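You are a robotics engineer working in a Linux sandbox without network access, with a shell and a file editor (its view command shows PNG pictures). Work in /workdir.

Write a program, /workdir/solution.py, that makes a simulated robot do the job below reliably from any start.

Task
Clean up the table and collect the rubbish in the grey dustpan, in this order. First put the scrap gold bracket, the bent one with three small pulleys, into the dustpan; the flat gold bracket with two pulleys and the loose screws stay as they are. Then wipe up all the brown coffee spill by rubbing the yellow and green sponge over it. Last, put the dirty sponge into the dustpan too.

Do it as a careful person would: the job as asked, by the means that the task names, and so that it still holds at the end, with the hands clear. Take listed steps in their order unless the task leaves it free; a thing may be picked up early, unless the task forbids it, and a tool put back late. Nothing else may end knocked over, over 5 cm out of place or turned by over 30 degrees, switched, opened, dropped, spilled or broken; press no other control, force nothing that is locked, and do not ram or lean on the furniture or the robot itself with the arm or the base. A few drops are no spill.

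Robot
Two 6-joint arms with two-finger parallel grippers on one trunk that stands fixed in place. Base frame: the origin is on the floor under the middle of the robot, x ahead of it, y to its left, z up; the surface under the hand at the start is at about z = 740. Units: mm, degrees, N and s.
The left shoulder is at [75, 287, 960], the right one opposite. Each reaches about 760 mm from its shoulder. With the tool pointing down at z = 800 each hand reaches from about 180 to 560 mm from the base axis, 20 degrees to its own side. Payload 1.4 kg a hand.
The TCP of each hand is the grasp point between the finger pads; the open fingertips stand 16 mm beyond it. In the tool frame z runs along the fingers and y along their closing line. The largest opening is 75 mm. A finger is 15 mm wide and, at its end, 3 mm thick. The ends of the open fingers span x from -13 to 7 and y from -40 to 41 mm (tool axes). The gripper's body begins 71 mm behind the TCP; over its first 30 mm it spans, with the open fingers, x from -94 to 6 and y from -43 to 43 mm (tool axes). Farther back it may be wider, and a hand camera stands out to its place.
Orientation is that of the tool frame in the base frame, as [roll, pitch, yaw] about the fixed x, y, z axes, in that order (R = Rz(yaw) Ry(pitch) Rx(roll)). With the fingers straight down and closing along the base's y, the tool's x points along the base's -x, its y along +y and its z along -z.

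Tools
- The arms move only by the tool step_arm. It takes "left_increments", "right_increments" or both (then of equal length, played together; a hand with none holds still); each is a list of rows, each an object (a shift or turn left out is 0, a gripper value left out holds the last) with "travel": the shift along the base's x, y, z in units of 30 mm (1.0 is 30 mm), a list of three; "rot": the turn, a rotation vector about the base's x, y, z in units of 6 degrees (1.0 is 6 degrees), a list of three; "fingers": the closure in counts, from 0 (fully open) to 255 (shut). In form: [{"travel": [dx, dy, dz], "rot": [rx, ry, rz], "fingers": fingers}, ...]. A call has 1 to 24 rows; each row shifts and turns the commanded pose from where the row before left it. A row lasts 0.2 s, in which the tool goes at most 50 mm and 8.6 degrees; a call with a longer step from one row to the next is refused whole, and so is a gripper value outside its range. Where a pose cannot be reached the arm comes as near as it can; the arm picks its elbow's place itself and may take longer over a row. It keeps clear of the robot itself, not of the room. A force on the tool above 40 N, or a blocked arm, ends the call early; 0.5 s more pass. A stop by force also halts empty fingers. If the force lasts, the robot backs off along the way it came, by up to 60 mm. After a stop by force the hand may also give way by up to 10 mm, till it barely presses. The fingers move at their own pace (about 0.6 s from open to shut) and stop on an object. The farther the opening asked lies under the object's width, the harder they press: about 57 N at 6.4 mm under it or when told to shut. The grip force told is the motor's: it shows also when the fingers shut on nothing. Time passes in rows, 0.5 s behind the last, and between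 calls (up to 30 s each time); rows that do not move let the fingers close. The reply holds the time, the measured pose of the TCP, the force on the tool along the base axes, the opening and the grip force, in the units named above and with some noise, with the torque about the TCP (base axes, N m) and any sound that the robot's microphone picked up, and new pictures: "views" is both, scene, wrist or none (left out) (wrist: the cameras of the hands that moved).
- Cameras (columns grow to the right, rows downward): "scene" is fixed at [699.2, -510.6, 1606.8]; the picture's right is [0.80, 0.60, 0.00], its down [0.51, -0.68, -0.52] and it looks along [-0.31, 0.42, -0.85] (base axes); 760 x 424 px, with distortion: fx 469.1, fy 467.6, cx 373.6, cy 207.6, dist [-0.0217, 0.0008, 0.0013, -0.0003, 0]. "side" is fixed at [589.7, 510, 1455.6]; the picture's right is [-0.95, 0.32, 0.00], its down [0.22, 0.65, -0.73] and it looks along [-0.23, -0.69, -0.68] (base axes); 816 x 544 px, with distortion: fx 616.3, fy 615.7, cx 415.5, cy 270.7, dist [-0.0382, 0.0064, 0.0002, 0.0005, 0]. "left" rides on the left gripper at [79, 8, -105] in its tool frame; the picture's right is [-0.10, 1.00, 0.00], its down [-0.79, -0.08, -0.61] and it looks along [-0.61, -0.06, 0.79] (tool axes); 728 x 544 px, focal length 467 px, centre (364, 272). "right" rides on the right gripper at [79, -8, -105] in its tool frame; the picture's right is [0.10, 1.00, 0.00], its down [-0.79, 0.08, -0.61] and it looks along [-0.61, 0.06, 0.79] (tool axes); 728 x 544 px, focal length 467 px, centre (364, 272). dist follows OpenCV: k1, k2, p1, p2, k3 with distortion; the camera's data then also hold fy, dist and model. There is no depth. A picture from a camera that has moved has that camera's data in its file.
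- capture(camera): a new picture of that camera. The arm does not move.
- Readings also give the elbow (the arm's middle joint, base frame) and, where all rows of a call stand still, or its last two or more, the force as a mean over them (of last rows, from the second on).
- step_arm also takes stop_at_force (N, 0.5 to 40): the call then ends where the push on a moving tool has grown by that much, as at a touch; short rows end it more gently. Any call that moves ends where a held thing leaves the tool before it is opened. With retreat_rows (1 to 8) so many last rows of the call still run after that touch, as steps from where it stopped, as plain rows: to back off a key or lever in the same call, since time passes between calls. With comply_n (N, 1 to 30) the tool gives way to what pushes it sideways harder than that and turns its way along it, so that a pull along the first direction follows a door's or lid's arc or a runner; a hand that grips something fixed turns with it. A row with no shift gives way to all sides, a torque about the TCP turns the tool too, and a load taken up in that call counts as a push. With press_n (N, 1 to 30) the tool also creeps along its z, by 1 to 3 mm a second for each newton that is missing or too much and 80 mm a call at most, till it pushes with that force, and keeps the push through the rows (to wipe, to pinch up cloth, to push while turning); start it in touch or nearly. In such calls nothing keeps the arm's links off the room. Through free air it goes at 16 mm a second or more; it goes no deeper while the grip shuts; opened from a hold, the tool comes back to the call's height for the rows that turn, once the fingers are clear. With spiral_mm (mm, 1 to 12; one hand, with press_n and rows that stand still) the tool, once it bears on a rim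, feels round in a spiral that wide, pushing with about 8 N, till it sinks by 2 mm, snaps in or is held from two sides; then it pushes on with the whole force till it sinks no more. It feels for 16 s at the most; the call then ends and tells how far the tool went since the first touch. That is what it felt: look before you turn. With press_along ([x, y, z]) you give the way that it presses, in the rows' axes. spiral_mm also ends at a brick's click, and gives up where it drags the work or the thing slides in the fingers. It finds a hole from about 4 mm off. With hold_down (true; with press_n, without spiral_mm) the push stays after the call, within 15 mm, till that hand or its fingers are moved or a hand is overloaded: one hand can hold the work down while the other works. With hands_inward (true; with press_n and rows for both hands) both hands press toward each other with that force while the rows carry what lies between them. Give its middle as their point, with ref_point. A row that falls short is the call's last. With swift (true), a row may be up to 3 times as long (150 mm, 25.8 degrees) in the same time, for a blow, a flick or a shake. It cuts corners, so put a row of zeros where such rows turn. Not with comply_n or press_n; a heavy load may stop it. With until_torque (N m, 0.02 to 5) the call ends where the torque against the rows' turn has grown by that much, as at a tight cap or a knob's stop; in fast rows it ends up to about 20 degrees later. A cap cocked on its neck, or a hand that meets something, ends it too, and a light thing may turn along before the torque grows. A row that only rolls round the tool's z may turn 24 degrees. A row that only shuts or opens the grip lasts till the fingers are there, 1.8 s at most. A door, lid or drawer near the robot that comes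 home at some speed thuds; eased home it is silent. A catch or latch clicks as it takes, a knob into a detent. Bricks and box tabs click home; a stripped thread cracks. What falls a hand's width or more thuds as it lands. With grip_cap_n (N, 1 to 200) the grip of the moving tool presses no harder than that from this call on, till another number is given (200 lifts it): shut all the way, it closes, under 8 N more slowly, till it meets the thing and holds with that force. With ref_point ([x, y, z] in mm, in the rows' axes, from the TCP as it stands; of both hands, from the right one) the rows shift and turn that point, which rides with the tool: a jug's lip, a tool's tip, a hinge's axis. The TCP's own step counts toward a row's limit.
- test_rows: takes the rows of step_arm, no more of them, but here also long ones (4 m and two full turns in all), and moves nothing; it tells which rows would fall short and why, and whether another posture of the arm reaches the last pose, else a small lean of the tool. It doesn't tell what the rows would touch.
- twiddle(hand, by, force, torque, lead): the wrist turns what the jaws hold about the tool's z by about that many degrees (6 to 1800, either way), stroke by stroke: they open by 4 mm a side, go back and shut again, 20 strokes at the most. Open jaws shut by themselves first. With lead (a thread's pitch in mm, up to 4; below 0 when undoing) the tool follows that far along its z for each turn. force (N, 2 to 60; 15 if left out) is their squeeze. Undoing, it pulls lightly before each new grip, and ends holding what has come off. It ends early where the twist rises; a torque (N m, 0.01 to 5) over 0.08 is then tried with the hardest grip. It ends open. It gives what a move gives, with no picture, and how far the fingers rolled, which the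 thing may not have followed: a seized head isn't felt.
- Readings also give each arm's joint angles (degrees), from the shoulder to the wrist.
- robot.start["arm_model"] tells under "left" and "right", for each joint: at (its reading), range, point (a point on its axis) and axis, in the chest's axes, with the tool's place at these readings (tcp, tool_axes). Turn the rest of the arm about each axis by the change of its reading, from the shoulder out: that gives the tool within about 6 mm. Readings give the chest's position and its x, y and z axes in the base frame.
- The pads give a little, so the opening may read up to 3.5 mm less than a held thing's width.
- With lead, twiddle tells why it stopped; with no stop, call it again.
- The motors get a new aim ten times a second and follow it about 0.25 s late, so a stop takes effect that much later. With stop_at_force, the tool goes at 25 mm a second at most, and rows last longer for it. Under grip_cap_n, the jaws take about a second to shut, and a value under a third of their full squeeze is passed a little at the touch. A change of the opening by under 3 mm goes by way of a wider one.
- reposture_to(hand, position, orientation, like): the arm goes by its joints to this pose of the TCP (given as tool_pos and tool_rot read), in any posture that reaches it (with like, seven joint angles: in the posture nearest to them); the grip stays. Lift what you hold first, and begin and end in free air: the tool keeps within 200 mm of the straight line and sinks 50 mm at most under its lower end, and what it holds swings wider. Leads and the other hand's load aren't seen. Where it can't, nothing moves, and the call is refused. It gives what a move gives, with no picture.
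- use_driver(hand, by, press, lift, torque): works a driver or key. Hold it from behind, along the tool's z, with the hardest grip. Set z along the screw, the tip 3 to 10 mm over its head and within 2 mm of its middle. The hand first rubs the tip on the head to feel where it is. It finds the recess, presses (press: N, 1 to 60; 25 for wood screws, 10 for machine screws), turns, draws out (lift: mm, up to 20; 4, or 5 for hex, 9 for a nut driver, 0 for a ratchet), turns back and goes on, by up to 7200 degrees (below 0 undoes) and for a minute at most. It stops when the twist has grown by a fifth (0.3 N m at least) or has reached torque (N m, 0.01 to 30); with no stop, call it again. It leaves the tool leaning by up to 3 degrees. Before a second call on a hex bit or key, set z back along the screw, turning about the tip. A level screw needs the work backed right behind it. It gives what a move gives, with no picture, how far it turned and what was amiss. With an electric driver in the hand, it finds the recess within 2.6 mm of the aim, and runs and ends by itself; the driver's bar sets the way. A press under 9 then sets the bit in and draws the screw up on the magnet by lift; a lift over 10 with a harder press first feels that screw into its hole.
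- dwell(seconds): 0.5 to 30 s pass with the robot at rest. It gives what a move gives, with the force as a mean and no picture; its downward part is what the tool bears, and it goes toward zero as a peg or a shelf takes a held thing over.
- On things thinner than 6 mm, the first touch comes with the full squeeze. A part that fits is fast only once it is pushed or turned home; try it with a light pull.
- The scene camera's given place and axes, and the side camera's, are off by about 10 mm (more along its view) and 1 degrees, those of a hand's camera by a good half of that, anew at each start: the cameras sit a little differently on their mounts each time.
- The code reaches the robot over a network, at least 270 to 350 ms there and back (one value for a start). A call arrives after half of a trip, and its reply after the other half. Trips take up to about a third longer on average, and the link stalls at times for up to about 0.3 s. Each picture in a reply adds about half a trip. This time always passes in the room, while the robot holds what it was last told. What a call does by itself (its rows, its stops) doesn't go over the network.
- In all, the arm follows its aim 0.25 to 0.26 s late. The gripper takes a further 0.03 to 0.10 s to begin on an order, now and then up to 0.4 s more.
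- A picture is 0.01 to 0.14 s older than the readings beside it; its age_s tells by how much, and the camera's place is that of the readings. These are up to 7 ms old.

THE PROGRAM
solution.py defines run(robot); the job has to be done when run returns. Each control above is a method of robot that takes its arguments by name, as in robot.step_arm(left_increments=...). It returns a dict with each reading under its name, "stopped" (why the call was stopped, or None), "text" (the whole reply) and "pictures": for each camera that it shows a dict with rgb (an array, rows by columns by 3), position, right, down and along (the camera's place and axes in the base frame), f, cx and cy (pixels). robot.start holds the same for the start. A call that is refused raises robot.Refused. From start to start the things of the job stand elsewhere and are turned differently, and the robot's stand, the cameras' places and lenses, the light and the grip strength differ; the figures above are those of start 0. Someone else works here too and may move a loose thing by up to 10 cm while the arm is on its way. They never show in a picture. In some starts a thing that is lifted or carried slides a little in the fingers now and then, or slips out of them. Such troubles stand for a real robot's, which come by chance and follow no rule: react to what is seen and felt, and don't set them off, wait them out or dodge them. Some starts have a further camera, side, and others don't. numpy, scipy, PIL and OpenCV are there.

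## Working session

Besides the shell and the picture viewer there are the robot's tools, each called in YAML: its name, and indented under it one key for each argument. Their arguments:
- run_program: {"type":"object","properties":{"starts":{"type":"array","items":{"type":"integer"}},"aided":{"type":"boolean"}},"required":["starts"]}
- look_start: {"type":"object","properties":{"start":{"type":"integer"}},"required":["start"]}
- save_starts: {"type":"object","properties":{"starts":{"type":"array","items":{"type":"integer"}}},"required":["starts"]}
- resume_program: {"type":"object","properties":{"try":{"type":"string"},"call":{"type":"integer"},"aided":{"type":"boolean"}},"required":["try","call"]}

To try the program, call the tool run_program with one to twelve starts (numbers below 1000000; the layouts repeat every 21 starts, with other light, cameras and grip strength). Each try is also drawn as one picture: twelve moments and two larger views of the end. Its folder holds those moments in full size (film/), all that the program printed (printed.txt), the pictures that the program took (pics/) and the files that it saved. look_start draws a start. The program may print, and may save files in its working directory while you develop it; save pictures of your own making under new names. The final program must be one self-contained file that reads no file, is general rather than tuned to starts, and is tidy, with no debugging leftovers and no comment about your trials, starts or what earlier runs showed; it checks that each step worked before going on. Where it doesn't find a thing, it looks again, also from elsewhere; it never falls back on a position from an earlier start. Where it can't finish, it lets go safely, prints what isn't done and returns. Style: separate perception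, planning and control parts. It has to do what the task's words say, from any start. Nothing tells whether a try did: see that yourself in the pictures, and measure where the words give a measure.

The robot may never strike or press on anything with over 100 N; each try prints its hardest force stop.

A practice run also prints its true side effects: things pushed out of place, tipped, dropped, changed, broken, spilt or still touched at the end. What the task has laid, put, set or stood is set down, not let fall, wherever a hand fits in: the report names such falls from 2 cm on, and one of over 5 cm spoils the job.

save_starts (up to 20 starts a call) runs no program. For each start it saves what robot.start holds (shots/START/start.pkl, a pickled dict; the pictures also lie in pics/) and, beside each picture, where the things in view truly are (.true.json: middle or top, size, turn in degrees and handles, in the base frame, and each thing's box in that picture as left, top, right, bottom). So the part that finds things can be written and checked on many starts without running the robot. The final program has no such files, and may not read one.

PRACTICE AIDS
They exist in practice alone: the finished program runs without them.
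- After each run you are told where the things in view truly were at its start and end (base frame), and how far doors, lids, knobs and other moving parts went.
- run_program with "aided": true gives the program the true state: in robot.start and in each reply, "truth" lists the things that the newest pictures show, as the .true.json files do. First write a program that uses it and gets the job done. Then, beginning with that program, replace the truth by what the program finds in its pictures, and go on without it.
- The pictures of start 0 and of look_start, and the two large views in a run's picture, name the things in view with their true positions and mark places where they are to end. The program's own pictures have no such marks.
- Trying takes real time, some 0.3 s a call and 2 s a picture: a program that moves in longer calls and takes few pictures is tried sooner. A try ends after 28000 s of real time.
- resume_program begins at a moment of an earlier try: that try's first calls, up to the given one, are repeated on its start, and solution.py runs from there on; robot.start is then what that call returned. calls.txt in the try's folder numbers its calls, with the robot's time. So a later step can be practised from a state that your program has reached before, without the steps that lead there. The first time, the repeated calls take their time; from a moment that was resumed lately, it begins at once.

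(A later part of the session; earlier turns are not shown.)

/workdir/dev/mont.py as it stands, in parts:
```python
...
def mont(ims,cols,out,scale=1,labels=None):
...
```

```bash
cd /workdir/runs; sed 's/  */ /g' 009_start0/trace.txt | grep '^#' | grep -v "# pan" | cut -c1-170 | tail -n +18 | grep -v "rough\|offset"; sed 's/  */ /g; s/right joints.*//' 009_start0/trace.txt | sed -n '/^49 r/,/^62 r/p' | cut -c1-260; cd ../dev; cat > mm.py <<'E'
import sys,glob,cv2,os
from mont import mont
fs=[f for p in sys.argv[3:] for f in sorted(glob.glob('/workdir/runs/'+p))]
mont([cv2.resize(cv2.imread(f)[...,::-1],(728,544) if 'plan' not in f else None,fx=728/928,fy=728/928) for f in fs],int(sys.argv[1]),'/workdir/dev/pics/a.png',float(sys.argv[2]),[f.split('_start')[1][:-4] for f in fs])
E
python mm.py 5 0.5 '009_start0/d00[1-5]*' '009_start2/d00[1-5]*' '009_start3/d00[1-5]*' '009_start0/*held*' '009_start3/d00[6-8]*'
```

```text
# TROUBLE the right hand did not meet the bench
# check bracket examine (array([ 653.8, -140.8, 753.5]), -85, array([47.8, 31.7, 27. ]), True) err [-24.2 -6.8 0.5] yaw -11
# plan right bracket cost 14.42 at [ 651.7 -137.4 768.8] posture [ 10.2 24.4 3.8 -94.9] zxy [-85.1 24. 6. ] thing yaw -85.14 open 53.65 slack 19.5
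# check bracket servo (array([ 669.3, -124.9, 753.5]), -80, array([54.2, 27.9, 27. ]), True) err [-8.7 9.1 0.5] yaw -6
# touch -2.1 12.29
# check bracket servo (array([ 668.3, -122.1, 753.5]), -79, array([55. , 27.3, 27. ]), True) err [-5.7 12.9 0.5] yaw -6
# touch 5.7 10.19
# check bracket servo (array([ 666.6, -115.7, 753.5]), -79, array([52.2, 25.1, 27. ]), True) err [-7.4 19.3 0.5] yaw -6
# TROUBLE the fingers missed the bracket
# check bracket examine (array([ 642.7, -141.8, 753.5]), -79, array([46.7, 31.5, 27. ]), True) err [-27.3 -6.8 0.5] yaw -11
# plan right bracket cost 13.55 at [ 640.3 -138.2 767.7] posture [ 11.4 24. -0.1 -90.1] zxy [-78.8 24. -0. ] thing yaw -78.78 open 53.48 slack 26.03
# check bracket servo (array([ 656.9, -123.4, 753.5]), -74, array([53.7, 27. , 27. ]), True) err [-13.1 11.6 0.5] yaw -6
# TROUBLE the right hand did not meet the bench
# TROUBLE the right arm did not get where it was sent
# check bracket examine (array([ 644.8, -140.7, 753.5]), -78, array([47.6, 30.2, 27. ]), True) err [-25.2 -5.7 0.5] yaw -10
# plan right bracket cost 13.39 at [ 642.3 -137.2 767.4] posture [ 11.3 24. 0.5 -89. ] zxy [-77.6 24. 0. ] thing yaw -77.57 open 52.17 slack 22.96
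# check bracket servo (array([ 657.5, -123.7, 753.5]), -74, array([54., 27., 27.]), True) err [-12.5 11.3 0.5] yaw -6
# TROUBLE the right hand did not meet the bench
# check bracket examine (array([ 644.2, -141. , 753.5]), -78, array([47.5, 29.5, 27. ]), True) err [-25.8 -6. 0.5] yaw -10
# plan right bracket cost 13.47 at [ 641.8 -137.4 767.3] posture [ 11.3 24. 0.5 -89. ] zxy [-77.6 24. 0. ] thing yaw -77.59 open 51.5 slack 23.54
# check bracket servo (array([ 657.4, -123.7, 753.5]), -74, array([54. , 26.9, 27. ]), True) err [-12.6 11.3 0.5] yaw -6
# touch -19.6 15.89
# check bracket servo (array([ 674.8, -128.8, 753.5]), -72, array([64.6, 31.8, 27. ]), True) err [4.8 6.2 0.5] yaw -4
# check bracket held 0.37 w 26.2 None in hand [-12.1 -4. 10.9] thought [-5.3 -3.3 10.1]
# plan right bracket cost 5.6 at [ 506.5 -288. 764. ] posture [ -7. 25.5 8.6 -72.6] zxy [-77.7 26.8 0. ] thing yaw -77.59 open 51.5 slack 86.79
# check bracket held 0.39 w 26.2 None in hand [-12.3 -0.6 9.7] thought [-5.3 -3.3 10.1]
# set down 1.7
# check bracket examine (array([ 517. , -295.5, 753.5]), -65, array([59.5, 31.6, 27. ]), True) err [-4. 3.5 -3.5] yaw -5
49 r t 82.6 n 1 p [ 670.4 -114. 781.8] e [-1.2 -1.7 12.6] [ 0.3 -0.8 0.3] f [-4.5 -2. 3.2] w 57.0 0.0 sl -10 right hand out of reach, approached as far as the arm can: row 1 (row 1: the arm is stretched; short by 8.0 mm and 0.0 degrees) | 
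50 r t 83.6 n 1 p [ 674.3 -112.9 778.8] e [1.2 0.9 3. ] [ 0.3 -0.9 0. ] f [-3.4 -0.9 1.7] w 57.0 0.0 sl -8 
51 r t 84.7 n 1 p [ 671.2 -113.9 776.1] e [-4.5 -0.3 6.3] [ 0. -0.1 0. ] f [-3.5 -1.5 1.7] w 57.0 0.2 sl -11 right hand out of reach, approached as far as the arm can: row 1 (row 1: the arm is stretched; short by 7.0 mm and 0.0 degrees) | 
52 r t 85.7 n 1 p [ 670.3 -114.2 763.6] e [-3.6 -0.5 -6.5] [-0. 0.5 -0. ] f [-2.2 0. 0.8] w 57.0 0.1 sl -8 
53 r t 86.8 n 1 p [ 670.4 -114.2 764.1] e [-6.1 -0.7 0. ] [-0. 0.4 -0. ] f [-0.9 0.2 0.4] w 57.0 0.1 sl -11 right hand out of reach, approached as far as the arm can: row 1 (row 1: the arm is stretched; short by 8.0 mm and 0.0 degrees) | 
54 r t 88.3 n 1 p [ 673.7 -113.3 762.8] e [0.6 0.7 4.7] [ 0.1 -0.8 0. ] f [-1.4 -1. 2.6] w 57.0 0.0 sl -9 
55 r t 89.3 n 1 p [ 673.4 -113.8 762.8] e [-2.3 0. 10.7] [ 0.1 -0.7 0. ] f [-1.5 -0.8 2.3] w 57.0 0.1 sl -11 right hand out of reach, approached as far as the arm can: row 1 (row 1: the arm is stretched; short by 8.0 mm and 0.0 degrees) | 
56 r t 90.3 n 1 p [ 674.2 -114. 762.4] e [-1.9 -0.4 5.6] [ 0.1 -0.2 0. ] f [-1.4 -1.2 3.4] w 57.0 0.1 sl -9 
57 r t 91.4 n 1 p [ 674.2 -114. 762.4] e [-4.5 -0.6 11.6] [ 0. -0.2 0. ] f [-0.9 -0.2 3.9] w 57.0 0.0 sl -11 right hand out of reach, approached as far as the arm can: row 1 (row 1: the arm is stretched; short by 7.0 mm and 0.0 degrees) | 
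58 r t 92.7 n 1 p [ 674.4 -114.2 762.3] e [-2.5 -0.4 5.9] [ 0.1 0. -0. ] f [-1.3 -1.1 3.9] w 57.0 0.0 sl -9 
59 r t 93.8 n 1 p [ 674.4 -114.2 762.4] e [-5.1 -0.6 12. ] [ 0.1 0. -0. ] f [-3.1 -0.8 4.3] w 57.0 0.0 sl -11 right hand out of reach, approached as far as the arm can: row 1 (row 1: the arm is stretched; short by 8.0 mm and 0.0 degrees) | 
60 r t 94.8 n 1 p [ 665.9 -116.1 747.9] e [-11.2 -2.1 -8.5] [-0.1 2.3 0.1] f [-3.1 -0.3 3.4] w 57.1 0.3 sl -9 
# TROUBLE the right hand did not meet the bench
61 r t 96.8 n 6 p [ 640.6 -121.4 788.3] e [ -1.9 -3.1 -26.6] [-0.2 1.1 -0.3] f [ 7.2 0.8 -2.2] w 57.0 0.1 sl 11 
64 r t 103.2 n 22 p [ 289.3 -332.4 971.3] e [ -0.6 -2.4 -21. ] [-1.3 -0.6 -0.4] f [-1.3 1.1 -1.4] w 74.9 0.0 sl 16 
65 r t 104.4 n 2 p [ 285.5 -329.7 991.6] e [-4.4 0.3 -0.7] [-0. 0.3 0.4] f [-2.8 1.3 -2.1] w 74.9 0.0 sl 16 
# check bracket rough (array([ 676.3, -137.3, 753.5]), -78, array([63.3, 26.1, 27. ]), True) err [-1.7 -3.3 0.5] yaw -4
67 r t 109.9 n 20 p [ 599.6 -150.8 876.9] e [-4.9 -4. 4. ] [-0.3 0.6 -0.2] f [-14.2 -5.2 -1.5] w 74.9 0.2 sl 19 
68 r t 110.9 n 1 p [ 599.7 -150.9 877.2] e [-4.8 -4.1 4.3] [-0.3 0.6 -0.2] f [-6.6 -2.7 -0.6] w 74.9 0.0 sl 19 
# check bracket examine (array([ 653.8, -140.8, 753.5]), -85, array([47.8, 31.7, 27. ]), True) err [-24.2 -6.8 0.5] yaw -11
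# pan [ 445.9 -240.5 740. ] 270.11 0.82 0.93 1.02
# pan [ 448.9 -240.3 740. ] 270.53 0.98 0.85 1.45
# plan right bracket cost 14.42 at [ 651.7 -137.4 768.8] posture [ 10.2 24.4 3.8 -94.9] zxy [-85.1 24. 6. ] thing yaw -85.14 open 53.65 slack 19.5
71 r t 117.2 n 15 p [ 618.3 -148. 844.2] e [-3.5 -0.1 -5.9] [-0.1 0.3 0.9] f [12.3 1.8 0.2] w 54.0 0.0 sl 36 
72 r t 118.6 n 3 p [ 626.5 -146.3 832.5] e [-4.8 -1.8 4.4] [ 0. -0.1 0.7] f [-7.7 -2.4 0.2] w 54.0 0.1 sl 30 
73 r t 119.6 n 1 p [ 626.6 -146.4 832.6] e [-4.7 -1.9 4.5] [ 0. -0.1 0.7] f [-5.8 -0.7 0.1] w 54.0 0.0 sl 30 
# check bracket servo (array([ 669.3, -124.9, 753.5]), -80, array([54.2, 27.9, 27. ]), True) err [-8.7 9.1 0.5] yaw -6
# offset [-1.2 14.4 0. ] [16.7 1.4 0. ] 5.2
74 r t 121.5 n 4 p [ 649.3 -138.8 818.9] e [-1.5 -3.3 5.8] [ 0.3 -0.9 0.5] f [-7.5 -2.1 1.2] w 54.0 0.1 sl 12 
75 r t 122.7 n 2 p [ 655.8 -133. 805.9] e [-1.8 -2.4 5.7] [ 0.5 -0.8 0.6] f [-14.6 -3.9 0.4] w 54.0 0.0 sl 6 
76 r t 123.9 n 2 p [ 660.3 -131.7 797.2] e [-1.6 -2.7 5.6] [ 0.5 -0.8 0.6] f [-9.1 -2.4 -0.2] w 54.0 0.0 sl 3 
77 r t 124.9 n 1 p [ 664.1 -129.7 792.8] e [-0.5 -1.8 7.2] [ 0.5 -0.9 0.6] f [5.2 0.7 0.9] w 54.0 0.0 sl 0 
78 r t 126.0 n 1 p [ 664.3 -129.8 785.9] e [-1.6 -2.2 6.3] [ 0.5 -0.5 0.6] f [-4. -0.8 0.3] w 54.0 0.0 sl -0 
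79 r t 127.0 n 1 p [ 667.4 -128.3 781.3] e [-1.1 -1.6 7.7] [ 0.5 -0.8 0.6] f [2.4 0. 1.1] w 54.0 0.0 sl -3 
80 r t 128.0 n 1 p [ 669.6 -127.7 774. ] e [-1.5 -1.9 6.4] [ 0.5 -0.5 0.6] f [-9.8 -2.2 2.1] w 54.0 0.0 sl -5 
81 r t 129.1 n 1 p [ 667.2 -127.8 757.1] e [-6.5 -2.9 -4.5] [0.2 1.1 0.7] f [ 1.2 -0.6 0.2] w 54.0 0.0 sl -8 
82 r t 130.1 n 1 p [ 673.5 -126.4 763.2] e [-2.9 -2.4 7.6] [ 0.6 -0.5 0.6] f [4.6 0. 1.7] w 54.0 0.1 sl -10 
83 r t 131.2 n 1 p [ 673.6 -126.4 763.2] e [-5.4 -3.4 13.6] [ 0.6 -0.5 0.6] f [ 5.2 -1.1 2.7] w 54.0 0.1 sl -13 right hand out of reach, approached as far as the arm can: row 1 (row 1: the arm is stretched; short by 7.0 mm and 0.0 degrees) | 
84 r t 132.5 n 1 p [ 676.4 -125.9 763.4] e [ 0.2 -0.4 6.2] [ 0.1 -0.6 -0.1] f [-6.8 -1.6 4.8] w 54.0 0.1 sl -8 
85 r t 133.6 n 1 p [ 675.3 -125.8 762.7] e [-3.5 -1.2 11.5] [ 0. -0.4 -0. ] f [-5.1 -0.6 3.3] w 54.1 0.4 sl -11 right hand out of reach, approached as far as the arm can: row 1 (row 1: the arm is stretched; short by 8.0 mm and 0.0 degrees) | 
86 r t 134.6 n 1 p [ 679.6 -124.9 778. ] e [ 1.7 -0. 21.3] [ 0.2 -1.2 -0. ] f [-3.4 -2.6 9.2] w 54.1 0.7 sl -8 
87 r t 136.4 n 5 p [ 660.2 -129.7 788.7] e [ 3.1 2.5 -15.9] [ 0.5 -0.9 -0.3] f [11. 2.1 -3.1] w 53.8 0.0 sl 10 
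# touch -2.1 12.29
88 r t 137.4 n 1 p [ 649. -132.4 779.6] e [ -8.1 -0.2 -25. ] [-0.3 1.9 -0.4] f [-5.3 -1.6 -0.9] w 54.1 0.0 sl 10 
# check bracket servo (array([ 668.3, -122.1, 753.5]), -79, array([55. , 27.3, 27. ]), True) err [-5.7 12.9 0.5] yaw -6
# offset [-0.9 10.1 0. ] [-0.8 -0.1 -0. ] 6.4
89 r t 139.0 n 3 p [ 641.8 -135.7 817. ] e [ -1.3 1.7 -19. ] [-0.1 0.5 -0.1] f [ 7.5 0.7 -0.8] w 54.1 0.1 sl 16 
90 r t 140.4 n 3 p [ 647. -123.5 809.3] e [-3.1 0.8 -6.7] [-0.3 0.3 0.3] f [-8.8 -1.3 0.3] w 54.1 0.1 sl 10 
91 r t 141.7 n 2 p [ 656.7 -121.7 800.7] e [-1.9 1. -4.9] [-0.3 0.1 0.1] f [-14.2 -3.2 0.7] w 54.1 0.1 sl 3 
92 r t 142.9 n 2 p [ 659.4 -121.1 791.2] e [-2.2 0.8 -6.8] [-0.3 0.4 0.1] f [-8.4 -2.4 0.5] w 54.1 0.1 sl 1 
93 r t 144.0 n 1 p [ 661.9 -120.4 784.8] e [-3. 0.3 -7.2] [-0.3 0.5 0. ] f [-15. -3.4 1.7] w 54.1 0.1 sl -2 
94 r t 145.0 n 1 p [ 664.6 -119.2 777.6] e [-2.9 0.6 -8.4] [-0.4 0.7 0.1] f [-1.3 -1.1 1.5] w 54.1 0.1 sl -4 
95 r t 146.1 n 1 p [ 661.5 -119.9 762.6] e [ -8.6 -1. -17.4] [-0.7 2.2 0.1] f [-1.9 -0.7 0.5] w 54.1 0.1 sl -6 
96 r t 147.1 n 1 p [ 675.4 -116.7 775.7] e [2.7 1.2 1.7] [ 0.1 -1.4 0.1] f [-2.7 -0.2 2.7] w 54.1 0.1 sl -9 
97 r t 148.1 n 1 p [ 670.6 -117.8 770.3] e [-4.7 -0.8 2.3] [-0.2 -0.2 0.1] f [-5.3 -1.5 2. ] w 54.1 0.0 sl -11 right hand out of reach, approached as far as the arm can: row 1 (row 1: the arm is stretched; short by 7.0 mm and 0.0 degrees) | 
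98 r t 149.2 n 1 p [ 681.4 -115.1 783.7] e [ 8.2 1.8 19.4] [ 0.6 -2.9 -0. ] f [-2.5 -1.5 6.6] w 54.1 0.0 sl -8 
99 r t 150.5 n 2 p [ 658.4 -120.4 757.4] e [ -7.7 -1. -23.3] [-0.3 2.3 -0.3] f [13.8 2. -3.3] w 54.1 0.0 sl -2 
# touch 5.7 10.19
100 r t 151.5 n 1 p [ 662.5 -119.7 763. ] e [ -3.6 -0.3 -17.7] [-0.1 1.2 -0.3] f [14.3 2.6 -1.5] w 54.1 0.0 sl -2 
# check bracket servo (array([ 666.6, -115.7, 753.5]), -79, array([52.2, 25.1, 27. ]), True) err [-7.4 19.3 0.5] yaw -6
# offset [-0.6 6.5 0. ] [-1.1 -0.1 -0. ] 6.16
101 r t 155.8 n 4 p [ 662.4 -120. 769.5] e [ -3.7 -0.6 -11.2] [-0.4 1. -0.4] f [-3.9 -1.3 -0.6] w 0.0 19.5 sl -2 
# TROUBLE the fingers missed the bracket
102 r t 157.6 n 4 p [ 662.9 -120.1 769.6] e [ -3.2 -0.7 -11.1] [-0.3 1. -0.5] f [-1.8 -0.6 -0.9] w 53.0 0.0 sl -2 
103 r t 159.6 n 6 p [ 635.1 -127.8 814.4] e [ -4.8 -0. -22.2] [-0.5 1.7 -0.4] f [ 4.4 1.5 -2.8] w 53.0 0.0 sl 14 
# check bracket rough (array([ 668.3, -139. , 753.5]), -72, array([64.2, 26.6, 27. ]), False) err [-1.7 -4. 0.5] yaw -4
105 r t 164.2 n 15 p [ 593. -149.4 860.9] e [ -3.5 -0.9 -15.6] [-0.3 0.5 -0.7] f [11.2 3.3 -0.4] w 75.1 0.1 sl 26 
106 r t 165.4 n 2 p [ 594.9 -148.7 872. ] e [-1.6 -0.2 -4.5] [-0.2 0.2 -0.2] f [-0.6 0.6 -2.1] w 75.1 0.0 sl 26 
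107 r t 166.4 n 1 p [ 595. -148.7 872. ] e [-1.5 -0.2 -4.5] [-0.2 0.2 -0.3] f [-0.1 -0.3 -1.8] w 75.1 0.0 sl 26 
# check bracket examine (array([ 642.7, -141.8, 753.5]), -79, array([46.7, 31.5, 27. ]), True) err [-27.3 -6.8 0.5] yaw -11
# pan [ 446.6 -240.7 740. ] 270.05 0.75 0.92 0.97
# pan [ 449.5 -238.6 740. ] 270.49 0.98 0.84 1.47
# plan right bracket cost 13.55 at [ 640.3 -138.2 767.7] posture [ 11.4 24. -0.1 -90.1] zxy [-78.8 24. -0. ] thing yaw -78.78 open 53.48 slack 26.03
110 r t 173.2 n 14 p [ 610.5 -140.7 854.9] e [0.3 3.5 2.3] [-1.3 0.4 0.5] f [ 0.7 -0.1 -0.2] w 53.6 0.1 sl 40 
111 r t 174.6 n 3 p [ 617.1 -139.3 840.3] e [-2.7 3. 9.7] [-1.3 0.3 0.5] f [-7.3 -2. -0.2] w 53.6 0.1 sl 35 
112 r t 175.6 n 1 p [ 617.1 -139.3 840.4] e [-2.7 3. 9.8] [-1.3 0.3 0.5] f [-6.3 -0.6 0.9] w 53.6 0.1 sl 35 
# check bracket servo (array([ 656.9, -123.4, 753.5]), -74, array([53.7, 27. , 27. ]), True) err [-13.1 11.6 0.5] yaw -6
# offset [-3. 15. 0.] [17.1 3.4 0. ] 4.75
113 r t 177.3 n 3 p [ 637.2 -134.6 827.9] e [ 1.3 1.5 12.3] [-1. -0.5 0.3] f [-9.8 -1.5 0.5] w 53.6 0.0 sl 21 
114 r t 178.7 n 3 p [ 641.9 -131.6 813. ] e [ 0.1 0.8 12.4] [-1.1 -0.1 0.4] f [-5.8 -2.1 0.7] w 53.6 0.1 sl 16 
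115 r t 179.9 n 2 p [ 646.9 -129.8 802.4] e [ 0.1 0.5 11.9] [-1. -0. 0.3] f [-7.8 -2.4 0.9] w 53.6 0.0 sl 12 
116 r t 181.0 n 1 p [ 650.2 -129.1 796.6] e [ 0.2 0.1 12.7] [-1. -0. 0.3] f [-7.7 -1.5 2.3] w 53.6 0.0 sl 10 
117 r t 182.0 n 1 p [ 653.7 -127.9 790.6] e [ 1.3 0.4 12.7] [-1. -0.1 0.2] f [-3.2 -0.7 1.6] w 53.6 0.1 sl 8 
118 r t 183.1 n 1 p [ 655.9 -127. 785.6] e [ 0.9 0.8 13.7] [-1. -0.1 0.2] f [4.5 0.1 0.4] w 53.6 0.2 sl 5 
119 r t 184.2 n 1 p [ 659.6 -126.3 779.2] e [ 2. 0.9 13.3] [-1. -0.2 0.2] f [-1.7 0.8 0.2] w 53.6 0.1 sl 3 
120 r t 185.2 n 1 p [ 662.9 -126.4 774.8] e [ 2.7 0.3 14.9] [-0.8 -0.5 0.2] f [1.3 0.3 2. ] w 53.6 0.1 sl 1 
121 r t 186.2 n 1 p [ 659.5 -126.5 759.2] e [-3.4 -0.3 5.3] [-1.2 1.2 0.1] f [-3.7 -0.3 1. ] w 53.6 0.2 sl -2 
122 r t 187.2 n 1 p [ 665.2 -125.2 756.3] e [-0.3 0.5 8.4] [-1. 0.2 0.2] f [ 2.5 0.2 -1.9] w 53.6 0.1 sl -4 
# TROUBLE the right hand did not meet the bench
123 r t 188.7 n 7 p [ 669.5 -124. 766.2] e [ 28.1 5. -57.1] [ 0.2 -1.5 -0.3] f [ 6.9 1. -1.6] w 53.6 0.1 sl 11 right hand out of reach, approached as far as the arm can: row 2 (row 2: the arm is stretched; short by 11.0 mm and 1.0 degrees) | 
# check bracket rough (array([ 667.2, -133.7, 753.5]), -78, array([55.1, 26.4, 27. ]), False) err [-2.8 1.3 0.5] yaw -10
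125 r t 190.5 n 16 p [ 666.8 -125. 811.2] e [ 71.4 18.8 -65.3] [ 38.1 10.2 -84.7] f [-3.7 -0.6 2. ] w 75.0 0.1 sl 26 right hand out of reach, approached as far as the arm can: row 2 (row 2: the arm is stretched; short by 13.0 mm and 0.0 degrees) | 
126 r t 191.6 n 14 p [ 654.8 -128.1 802.7] e [ 59.4 15.7 -73.8] [ 35.1 12. -85.9] f [ 2.7 0. -3.3] w 75.0 0.0 sl 26 right hand out of reach, approached as far as the arm can: row 1 (row 1: the arm can't take that pose from this posture; short by 10.0 mm and 0.
# TROUBLE the right arm did not get where it was sent
127 r t 193.6 n 6 p [ 641. -129.1 888.3] e [ 8.1 1.9 18.6] [ 0.7 -3.2 0.1] f [-3.4 -1. -1.6] w 75.0 0.0 sl 2 
# check bracket rough (array([ 668.2, -138.6, 753.5]), -73, array([65.1, 26.6, 27. ]), True) err [-1.8 -3.6 0.5] yaw -5
129 r t 197.8 n 14 p [ 601. -148.7 885.9] e [ 4.7 -0.6 9.4] [1.8 1.2 0.5] f [ 0.8 0.2 -1.1] w 75.0 0.1 sl 26 
130 r t 198.9 n 1 p [ 600.9 -148.4 885.8] e [ 4.6 -0.3 9.3] [1.8 1.2 0.5] f [4. 0.6 0.6] w 75.0 0.1 sl 26 
# check bracket examine (array([ 644.8, -140.7, 753.5]), -78, array([47.6, 30.2, 27. ]), True) err [-25.2 -5.7 0.5] yaw -10
# pan [ 445.6 -240.3 740. ] 270.28 0.84 0.93 1.06
# pan [ 448.9 -240.8 740. ] 270.53 0.98 0.85 1.44
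# plan right bracket cost 13.39 at [ 642.3 -137.2 767.4] posture [ 11.3 24. 0.5 -89. ] zxy [-77.6 24. 0. ] thing yaw -77.57 open 52.17 slack 22.96
133 r t 205.8 n 14 p [ 615.6 -141.3 862.2] e [3.3 2.5 9.9] [ 0.2 -1.5 0.5] f [8.6 1.7 0.1] w 52.5 0.2 sl 37 
134 r t 207.2 n 3 p [ 623.6 -139.6 850.4] e [ 1.7 2.1 20.1] [ 0.3 -1.8 0.5] f [-8.9 -2.3 -0.4] w 52.5 0.0 sl 32 
135 r t 208.2 n 1 p [ 624.1 -139.6 850.9] e [ 2.2 2.1 20.6] [ 0.3 -1.9 0.5] f [-7.6 -1.7 0. ] w 52.5 0.1 sl 32 
# check bracket servo (array([ 657.5, -123.7, 753.5]), -74, array([54., 27., 27.]), True) err [-12.5 11.3 0.5] yaw -6
# offset [-3. 13.6 -0. ] [15.8 3.5 0. ] 3.92
136 r t 209.9 n 3 p [ 632.4 -135.5 835.7] e [ 2.1 0.4 20.4] [ 0.4 -1.8 0.4] f [-7.3 -2.1 -0.5] w 52.5 0.0 sl 25 
137 r t 211.3 n 3 p [ 640.3 -133.2 821. ] e [ 2.8 -1.1 20.7] [ 0.5 -1.8 0.3] f [-5.8 -0.9 0.8] w 52.5 0.1 sl 20 
138 r t 212.5 n 2 p [ 646.4 -128.7 807.7] e [ 3.7 0.3 20.3] [ 0.5 -1.9 0.3] f [-12.9 -3.6 1. ] w 52.5 0.0 sl 15 
139 r t 213.8 n 2 p [ 648.9 -127.8 800.1] e [ 3.1 0.8 21.1] [ 0.5 -1.8 0.3] f [-7.3 -2.2 1.4] w 52.5 0.1 sl 13 
140 r t 214.8 n 1 p [ 651.5 -127.4 793.8] e [ 3.1 1.2 20.8] [ 0.5 -1.7 0.3] f [-9.8 -2.8 1.2] w 52.5 0.1 sl 11 
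141 r t 215.9 n 1 p [ 654.4 -126.9 788.1] e [ 3.4 1.6 21.1] [ 0.5 -1.7 0.3] f [-10.7 -3.1 0.7] w 52.5 0.1 sl 9 
142 r t 216.9 n 1 p [ 657.2 -126.4 783.3] e [ 3.6 1.5 22.3] [ 0.5 -1.9 0.3] f [-8.1 -2.8 1.7] w 52.5 0.2 sl 6 
143 r t 218.0 n 1 p [ 660.1 -125.6 776.7] e [ 3.9 1.7 21.7] [ 0.5 -2. 0.3] f [-9.8 -2.3 1.6] w 52.5 0.1 sl 4 
144 r t 219.2 n 1 p [ 662.1 -124.8 770.2] e [ 3.2 1.9 21.2] [ 0.5 -1.8 0.3] f [-14.5 -3.9 1.9] w 52.5 0.0 sl 1 
145 r t 220.2 n 1 p [ 665.3 -124.4 766.1] e [ 3.8 1.8 23.1] [ 0.5 -2.1 0.3] f [-4.1 -0.8 0.9] w 52.5 0.2 sl -1 
146 r t 221.4 n 1 p [ 670. -124. 762.1] e [ 5.9 1.6 25.1] [ 0.6 -2.3 0.2] f [-8.8 -2.5 3.1] w 52.5 0.1 sl -4 
147 r t 222.5 n 1 p [ 670.6 -123.5 755.6] e [ 3.9 1.5 24.6] [ 0.5 -1.8 0.3] f [1. 1.7 0.6] w 52.5 0.1 sl -6 
# TROUBLE the right hand did not meet the bench
148 r t 224.9 n 8 p [ 648.5 -128.9 827.9] e [3.9 0.5 5.3] [ 0.4 -1.3 -0.1] f [ 3.5 2. -1.9] w 52.5 0.0 sl 16 
# check bracket rough (array([ 667.8, -138.6, 753.5]), -74, array([63.3, 27.3, 27. ]), True) err [-2.2 -3.6 0.5] yaw -6
150 r t 229.0 n 14 p [ 602.4 -147.1 886.5] e [ 6.4 1.1 10. ] [1.8 0.9 0.7] f [13.6 3.2 1.5] w 75.0 0.0 sl 26 
151 r t 230.1 n 1 p [ 602.2 -147. 886.1] e [6.2 1.2 9.6] [1.9 1. 0.6] f [6.4 1.6 0.6] w 75.0 0.0 sl 26 
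# check bracket examine (array([ 644.2, -141. , 753.5]), -78, array([47.5, 29.5, 27. ]), True) err [-25.8 -6. 0.5] yaw -10
# pan [ 446.1 -240.4 740. ] 270.26 0.84 0.93 1.05
# pan [ 448.4 -240. 740. ] 270.51 0.98 0.85 1.45
# plan right bracket cost 13.47 at [ 641.8 -137.4 767.3] posture [ 11.3 24. 0.5 -89. ] zxy [-77.6 24. 0. ] thing yaw -77.59 open 51.5 slack 23.54
154 r t 237.1 n 14 p [ 615.3 -140.7 861.2] e [3.5 3.3 9. ] [ 0.2 -1.3 0.6] f [ 1.3 0.1 -0.7] w 51.1 0.1 sl 37 
155 r t 238.7 n 3 p [ 623.7 -138.9 849.6] e [ 2.3 3. 19.4] [ 0.3 -1.9 0.6] f [-13.6 -2.6 -1.1] w 51.1 0.1 sl 32 
156 r t 239.9 n 1 p [ 624.1 -139.2 850. ] e [ 2.7 2.7 19.8] [ 0.3 -2. 0.6] f [-5.9 -0.9 0.1] w 51.1 0.0 sl 32 
# check bracket servo (array([ 657.4, -123.7, 753.5]), -74, array([54. , 26.9, 27. ]), True) err [-12.6 11.3 0.5] yaw -6
# offset [-3. 13.6 0. ] [16.2 3.6 0. ] 3.63
157 r t 241.6 n 3 p [ 632.5 -135.5 834.9] e [ 2.6 1. 19.7] [ 0.3 -1.9 0.6] f [-7.8 -1.9 -1. ] w 51.1 0.1 sl 26 
158 r t 243.0 n 3 p [ 639.6 -132.8 820.8] e [ 2.4 -0.2 20.6] [ 0.4 -1.8 0.5] f [-7.6 -2.2 1.3] w 51.1 0.0 sl 20 
159 r t 244.2 n 2 p [ 645.5 -129.5 807.5] e [ 2.6 0.4 20.2] [ 0.4 -1.8 0.4] f [-14.4 -3.4 1.7] w 51.1 0.1 sl 15 
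160 r t 245.4 n 2 p [ 649.4 -128.7 799.5] e [ 2.9 0.4 20.6] [ 0.4 -1.8 0.5] f [-8.1 -2.4 0. ] w 51.1 0.0 sl 12 
161 r t 246.5 n 1 p [ 653.1 -127.6 794.8] e [ 4.3 0.9 21.9] [ 0.5 -2.2 0.5] f [ 1.1 -0.1 0.8] w 51.1 0.2 sl 11 
162 r t 247.5 n 1 p [ 654.1 -127.5 788.3] e [ 4.1 0.8 21.4] [ 0.5 -2.1 0.3] f [-8.4 -1.9 0.7] w 51.1 0.1 sl 10 
163 r t 248.5 n 1 p [ 656.5 -126.8 781.2] e [ 3.9 1. 20.3] [ 0.5 -2. 0.2] f [-12.9 -2.9 1.7] w 51.1 0.0 sl 7 
164 r t 249.6 n 1 p [ 660. -126.2 777. ] e [ 4.8 1. 22.1] [ 0.6 -2.3 0.2] f [-2.5 -1.3 1.1] w 51.1 0.1 sl 5 
165 r t 250.6 n 1 p [ 661.8 -125.7 770.2] e [ 4. 0.9 21.3] [ 0.5 -2.1 0.2] f [-6.9 -1.7 1.5] w 51.1 0.1 sl 2 
166 r t 251.7 n 1 p [ 664.7 -125. 764.6] e [ 4.3 1. 21.7] [ 0.6 -2.2 0.2] f [-15.2 -4. 2.7] w 51.1 0.1 sl -0 
167 r t 252.7 n 1 p [ 669.2 -123.8 762.5] e [ 6.2 1.7 25.6] [ 0.7 -2.7 0.2] f [-0.7 -0.7 2.5] w 51.1 0.1 sl -3 
168 r t 253.8 n 1 p [ 673.2 -123.3 762.6] e [ 7.6 1.6 31.7] [ 0.8 -2.8 0.2] f [-1.3 -0.6 4.4] w 51.1 0.0 sl -5 
169 r t 254.8 n 1 p [ 672.9 -123. 762.9] e [10.3 2.6 25. ] [ 1. -3.6 0.2] f [8. 1.5 0. ] w 51.0 0.1 sl -2 
# touch -19.6 15.89
170 r t 255.9 n 1 p [ 672.7 -123.3 762.4] e [10.1 2.3 24.5] [ 0.9 -3.5 0.2] f [-1.8 -0.6 1.4] w 50.9 0.2 sl -2 
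# check bracket servo (array([ 674.8, -128.8, 753.5]), -72, array([64.6, 31.8, 27. ]), True) err [4.8 6.2 0.5] yaw -4
# offset [ 0.4 -1.6 0. ] [15.5 3.4 0. ] 5.69
171 r t 258.9 n 4 p [ 670.7 -124.3 760.3] e [ 8.1 1.3 22.4] [ 0.6 -2.8 -0.1] f [ 1. -1.2 1.6] w 26.2 21.2 sl -2 
172 r t 261.4 n 7 p [ 660.9 -126.3 815.9] e [2.6 0.7 2.6] [ 0. -1. 0.] f [11. 3.1 -3.6] w 26.2 21.7 sl 8 
173 r t 262.4 n 1 p [ 660.9 -126.5 815.8] e [2.6 0.5 2.5] [ 0. -1. 0.] f [ 2.3 -1. -2.5] w 26.2 21.7 sl 8 
# check bracket held 0.37 w 26.2 None in hand [-12.1 -4. 10.9] thought [-5.3 -3.3 10.1]
# plan right bracket cost 5.6 at [ 506.5 -288. 764. ] posture [ -7. 25.5 8.6 -72.6] zxy [-77.7 26.8 0. ] thing yaw -77.59 open 51.5 slack 86.79
174 r t 266.1 n 13 p [ 512.8 -285.3 823.3] e [ 6.3 2.7 15.9] [-0. -1.8 -0.5] f [ 4.3 -0.1 -0.9] w 26.2 21.5 sl 85 
# pan [ 445.9 -241.2 740. ] 270.1 0.93 0.94 0.92
# pan [ 448.9 -240.3 740. ] 270.61 0.45 0.68 1.44
177 r t 269.4 n 1 p [ 512.5 -285.7 823. ] e [ 6. 2.3 15.6] [-0.1 -1.7 -0.5] f [2.3 0. 0.4] w 26.2 21.5 sl 85 
# check bracket held 0.39 w 26.2 None in hand [-12.3 -0.6 9.7] thought [-5.3 -3.3 10.1]
178 r t 270.8 n 2 p [ 509.7 -287.4 813.6] e [ 7.3 2.3 21.2] [-0. -2.4 -0.5] f [-0.5 0.9 2.2] w 26.2 21.4 sl 86 
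179 r t 272.0 n 2 p [ 507.1 -287.4 797.9] e [ 6.9 2.7 20.5] [-0.1 -2.2 -0.5] f [1.5 0.2 3.5] w 26.2 21.5 sl 86 
180 r t 273.2 n 2 p [ 506.5 -288. 785.2] e [ 6.7 2.5 20.3] [-0.1 -2.2 -0.5] f [1.8 0.6 0.8] w 26.2 21.6 sl 86 
181 r t 274.4 n 2 p [ 507.8 -288.2 777.5] e [ 8. 2.4 20.9] [-0.1 -2.3 -0.5] f [1.1 0.8 1.6] w 26.2 21.7 sl 86 
182 r t 275.4 n 1 p [ 506.3 -288. 770.6] e [ 7.4 2.4 20. ] [-0.1 -2.2 -0.4] f [0.6 0. 1.4] w 26.2 21.6 sl 86 
183 r t 276.5 n 1 p [ 506.8 -288.5 765.1] e [ 7.7 2. 20.5] [-0.1 -2.2 -0.4] f [-1.6 0.5 3.5] w 26.2 21.1 sl 86 
184 r t 277.5 n 1 p [ 508.8 -288.1 762.2] e [ 9.7 2.4 23.6] [ 0. -2.7 -0.3] f [0.2 1.1 3.1] w 26.2 20.9 sl 86 
185 r t 278.5 n 1 p [ 512.2 -287.2 762. ] e [13.1 3.3 29.4] [ 0.6 -3.8 -0.1] f [-1.2 0.9 5.5] w 26.2 21.4 sl 86 
186 r t 279.5 n 1 p [ 512.3 -286.9 762.1] e [13.2 3.6 23.6] [ 0.6 -3.9 -0. ] f [-1. -0.2 1.4] w 26.2 21.4 sl 86 
# set down 1.7
187 r t 281.4 n 4 p [ 517.8 -286.5 766.2] e [18.7 4. 27.7] [ 1. -5.1 -0. ] f [1.1 0.1 1. ] w 51.1 0.2 sl 86 
188 r t 284.0 n 9 p [ 493.2 -291.4 847.5] e [ 9. 2.4 14.3] [ 0. -2.1 -0.1] f [ 4.8 0.4 -3.1] w 51.2 0.1 sl 87 
189 r t 287.6 n 12 p [ 509.7 -281.8 902.1] e [ 9.3 2. 23.6] [ 2.6 -1.3 -0.5] f [ 0.5 -0.3 1.4] w 75.0 0.1 sl 15 
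190 r t 288.6 n 1 p [ 508.5 -281.9 900.9] e [ 8.1 1.9 22.4] [ 2.6 -1. -0.5] f [ 3.4 -1.4 2.4] w 75.0 0.0 sl 15 
# check bracket examine (array([ 517. , -295.5, 753.5]), -65, array([59.5, 31.6, 27. ]), True) err [-4. 3.5 -3.5] yaw -5
# pan [ 446.4 -240.6 740. ] 270.09 1.0 0.88 1.08
# pan [ 447.4 -239.1 740. ] 271.13 0.6 0.92 1.48
Traceback (most recent call last):
 File "solution.py", line 1404, in run
 try: _run(_Robot(robot))
 ~~~~^^^^^^^^^^^^^^^
 File "solution.py", line 1349, in run
 Cleanup(robot).run()
 ~~~~~~~~~~~~~~~~~~^^
 File "solution.py", line 1337, in run
 trouble = self.persist(step)
 File "solution.py", line 1318, in persist
 step()
 ~~~~^^
 File "solution.py", line 1289, in wipe
 arm = self.take(SPONGE, self.wipes)
 File "solution.py", line 1223, in take
 looker, thing = self.locate(kind, holder and self.other(holder))
 ~~~~~~~~~~~^^^^^^^^^^^^^^^^^^^^^^^^^^^^^^^^^^^^^
 File "solution.py", line 1105, in locate
 check(kind.name, rough, "rough") #D
 ~~~~~^^^^^^^^^^^^^^^^^^^^^^^^^^^
 File "solution.py", line 1372, in check
 e = ('err', c - t['centre'], 'yaw', round(float(skew(thing.yaw, t['yaw']))))
 ~^^^^^^^
KeyError: 'yaw'
```

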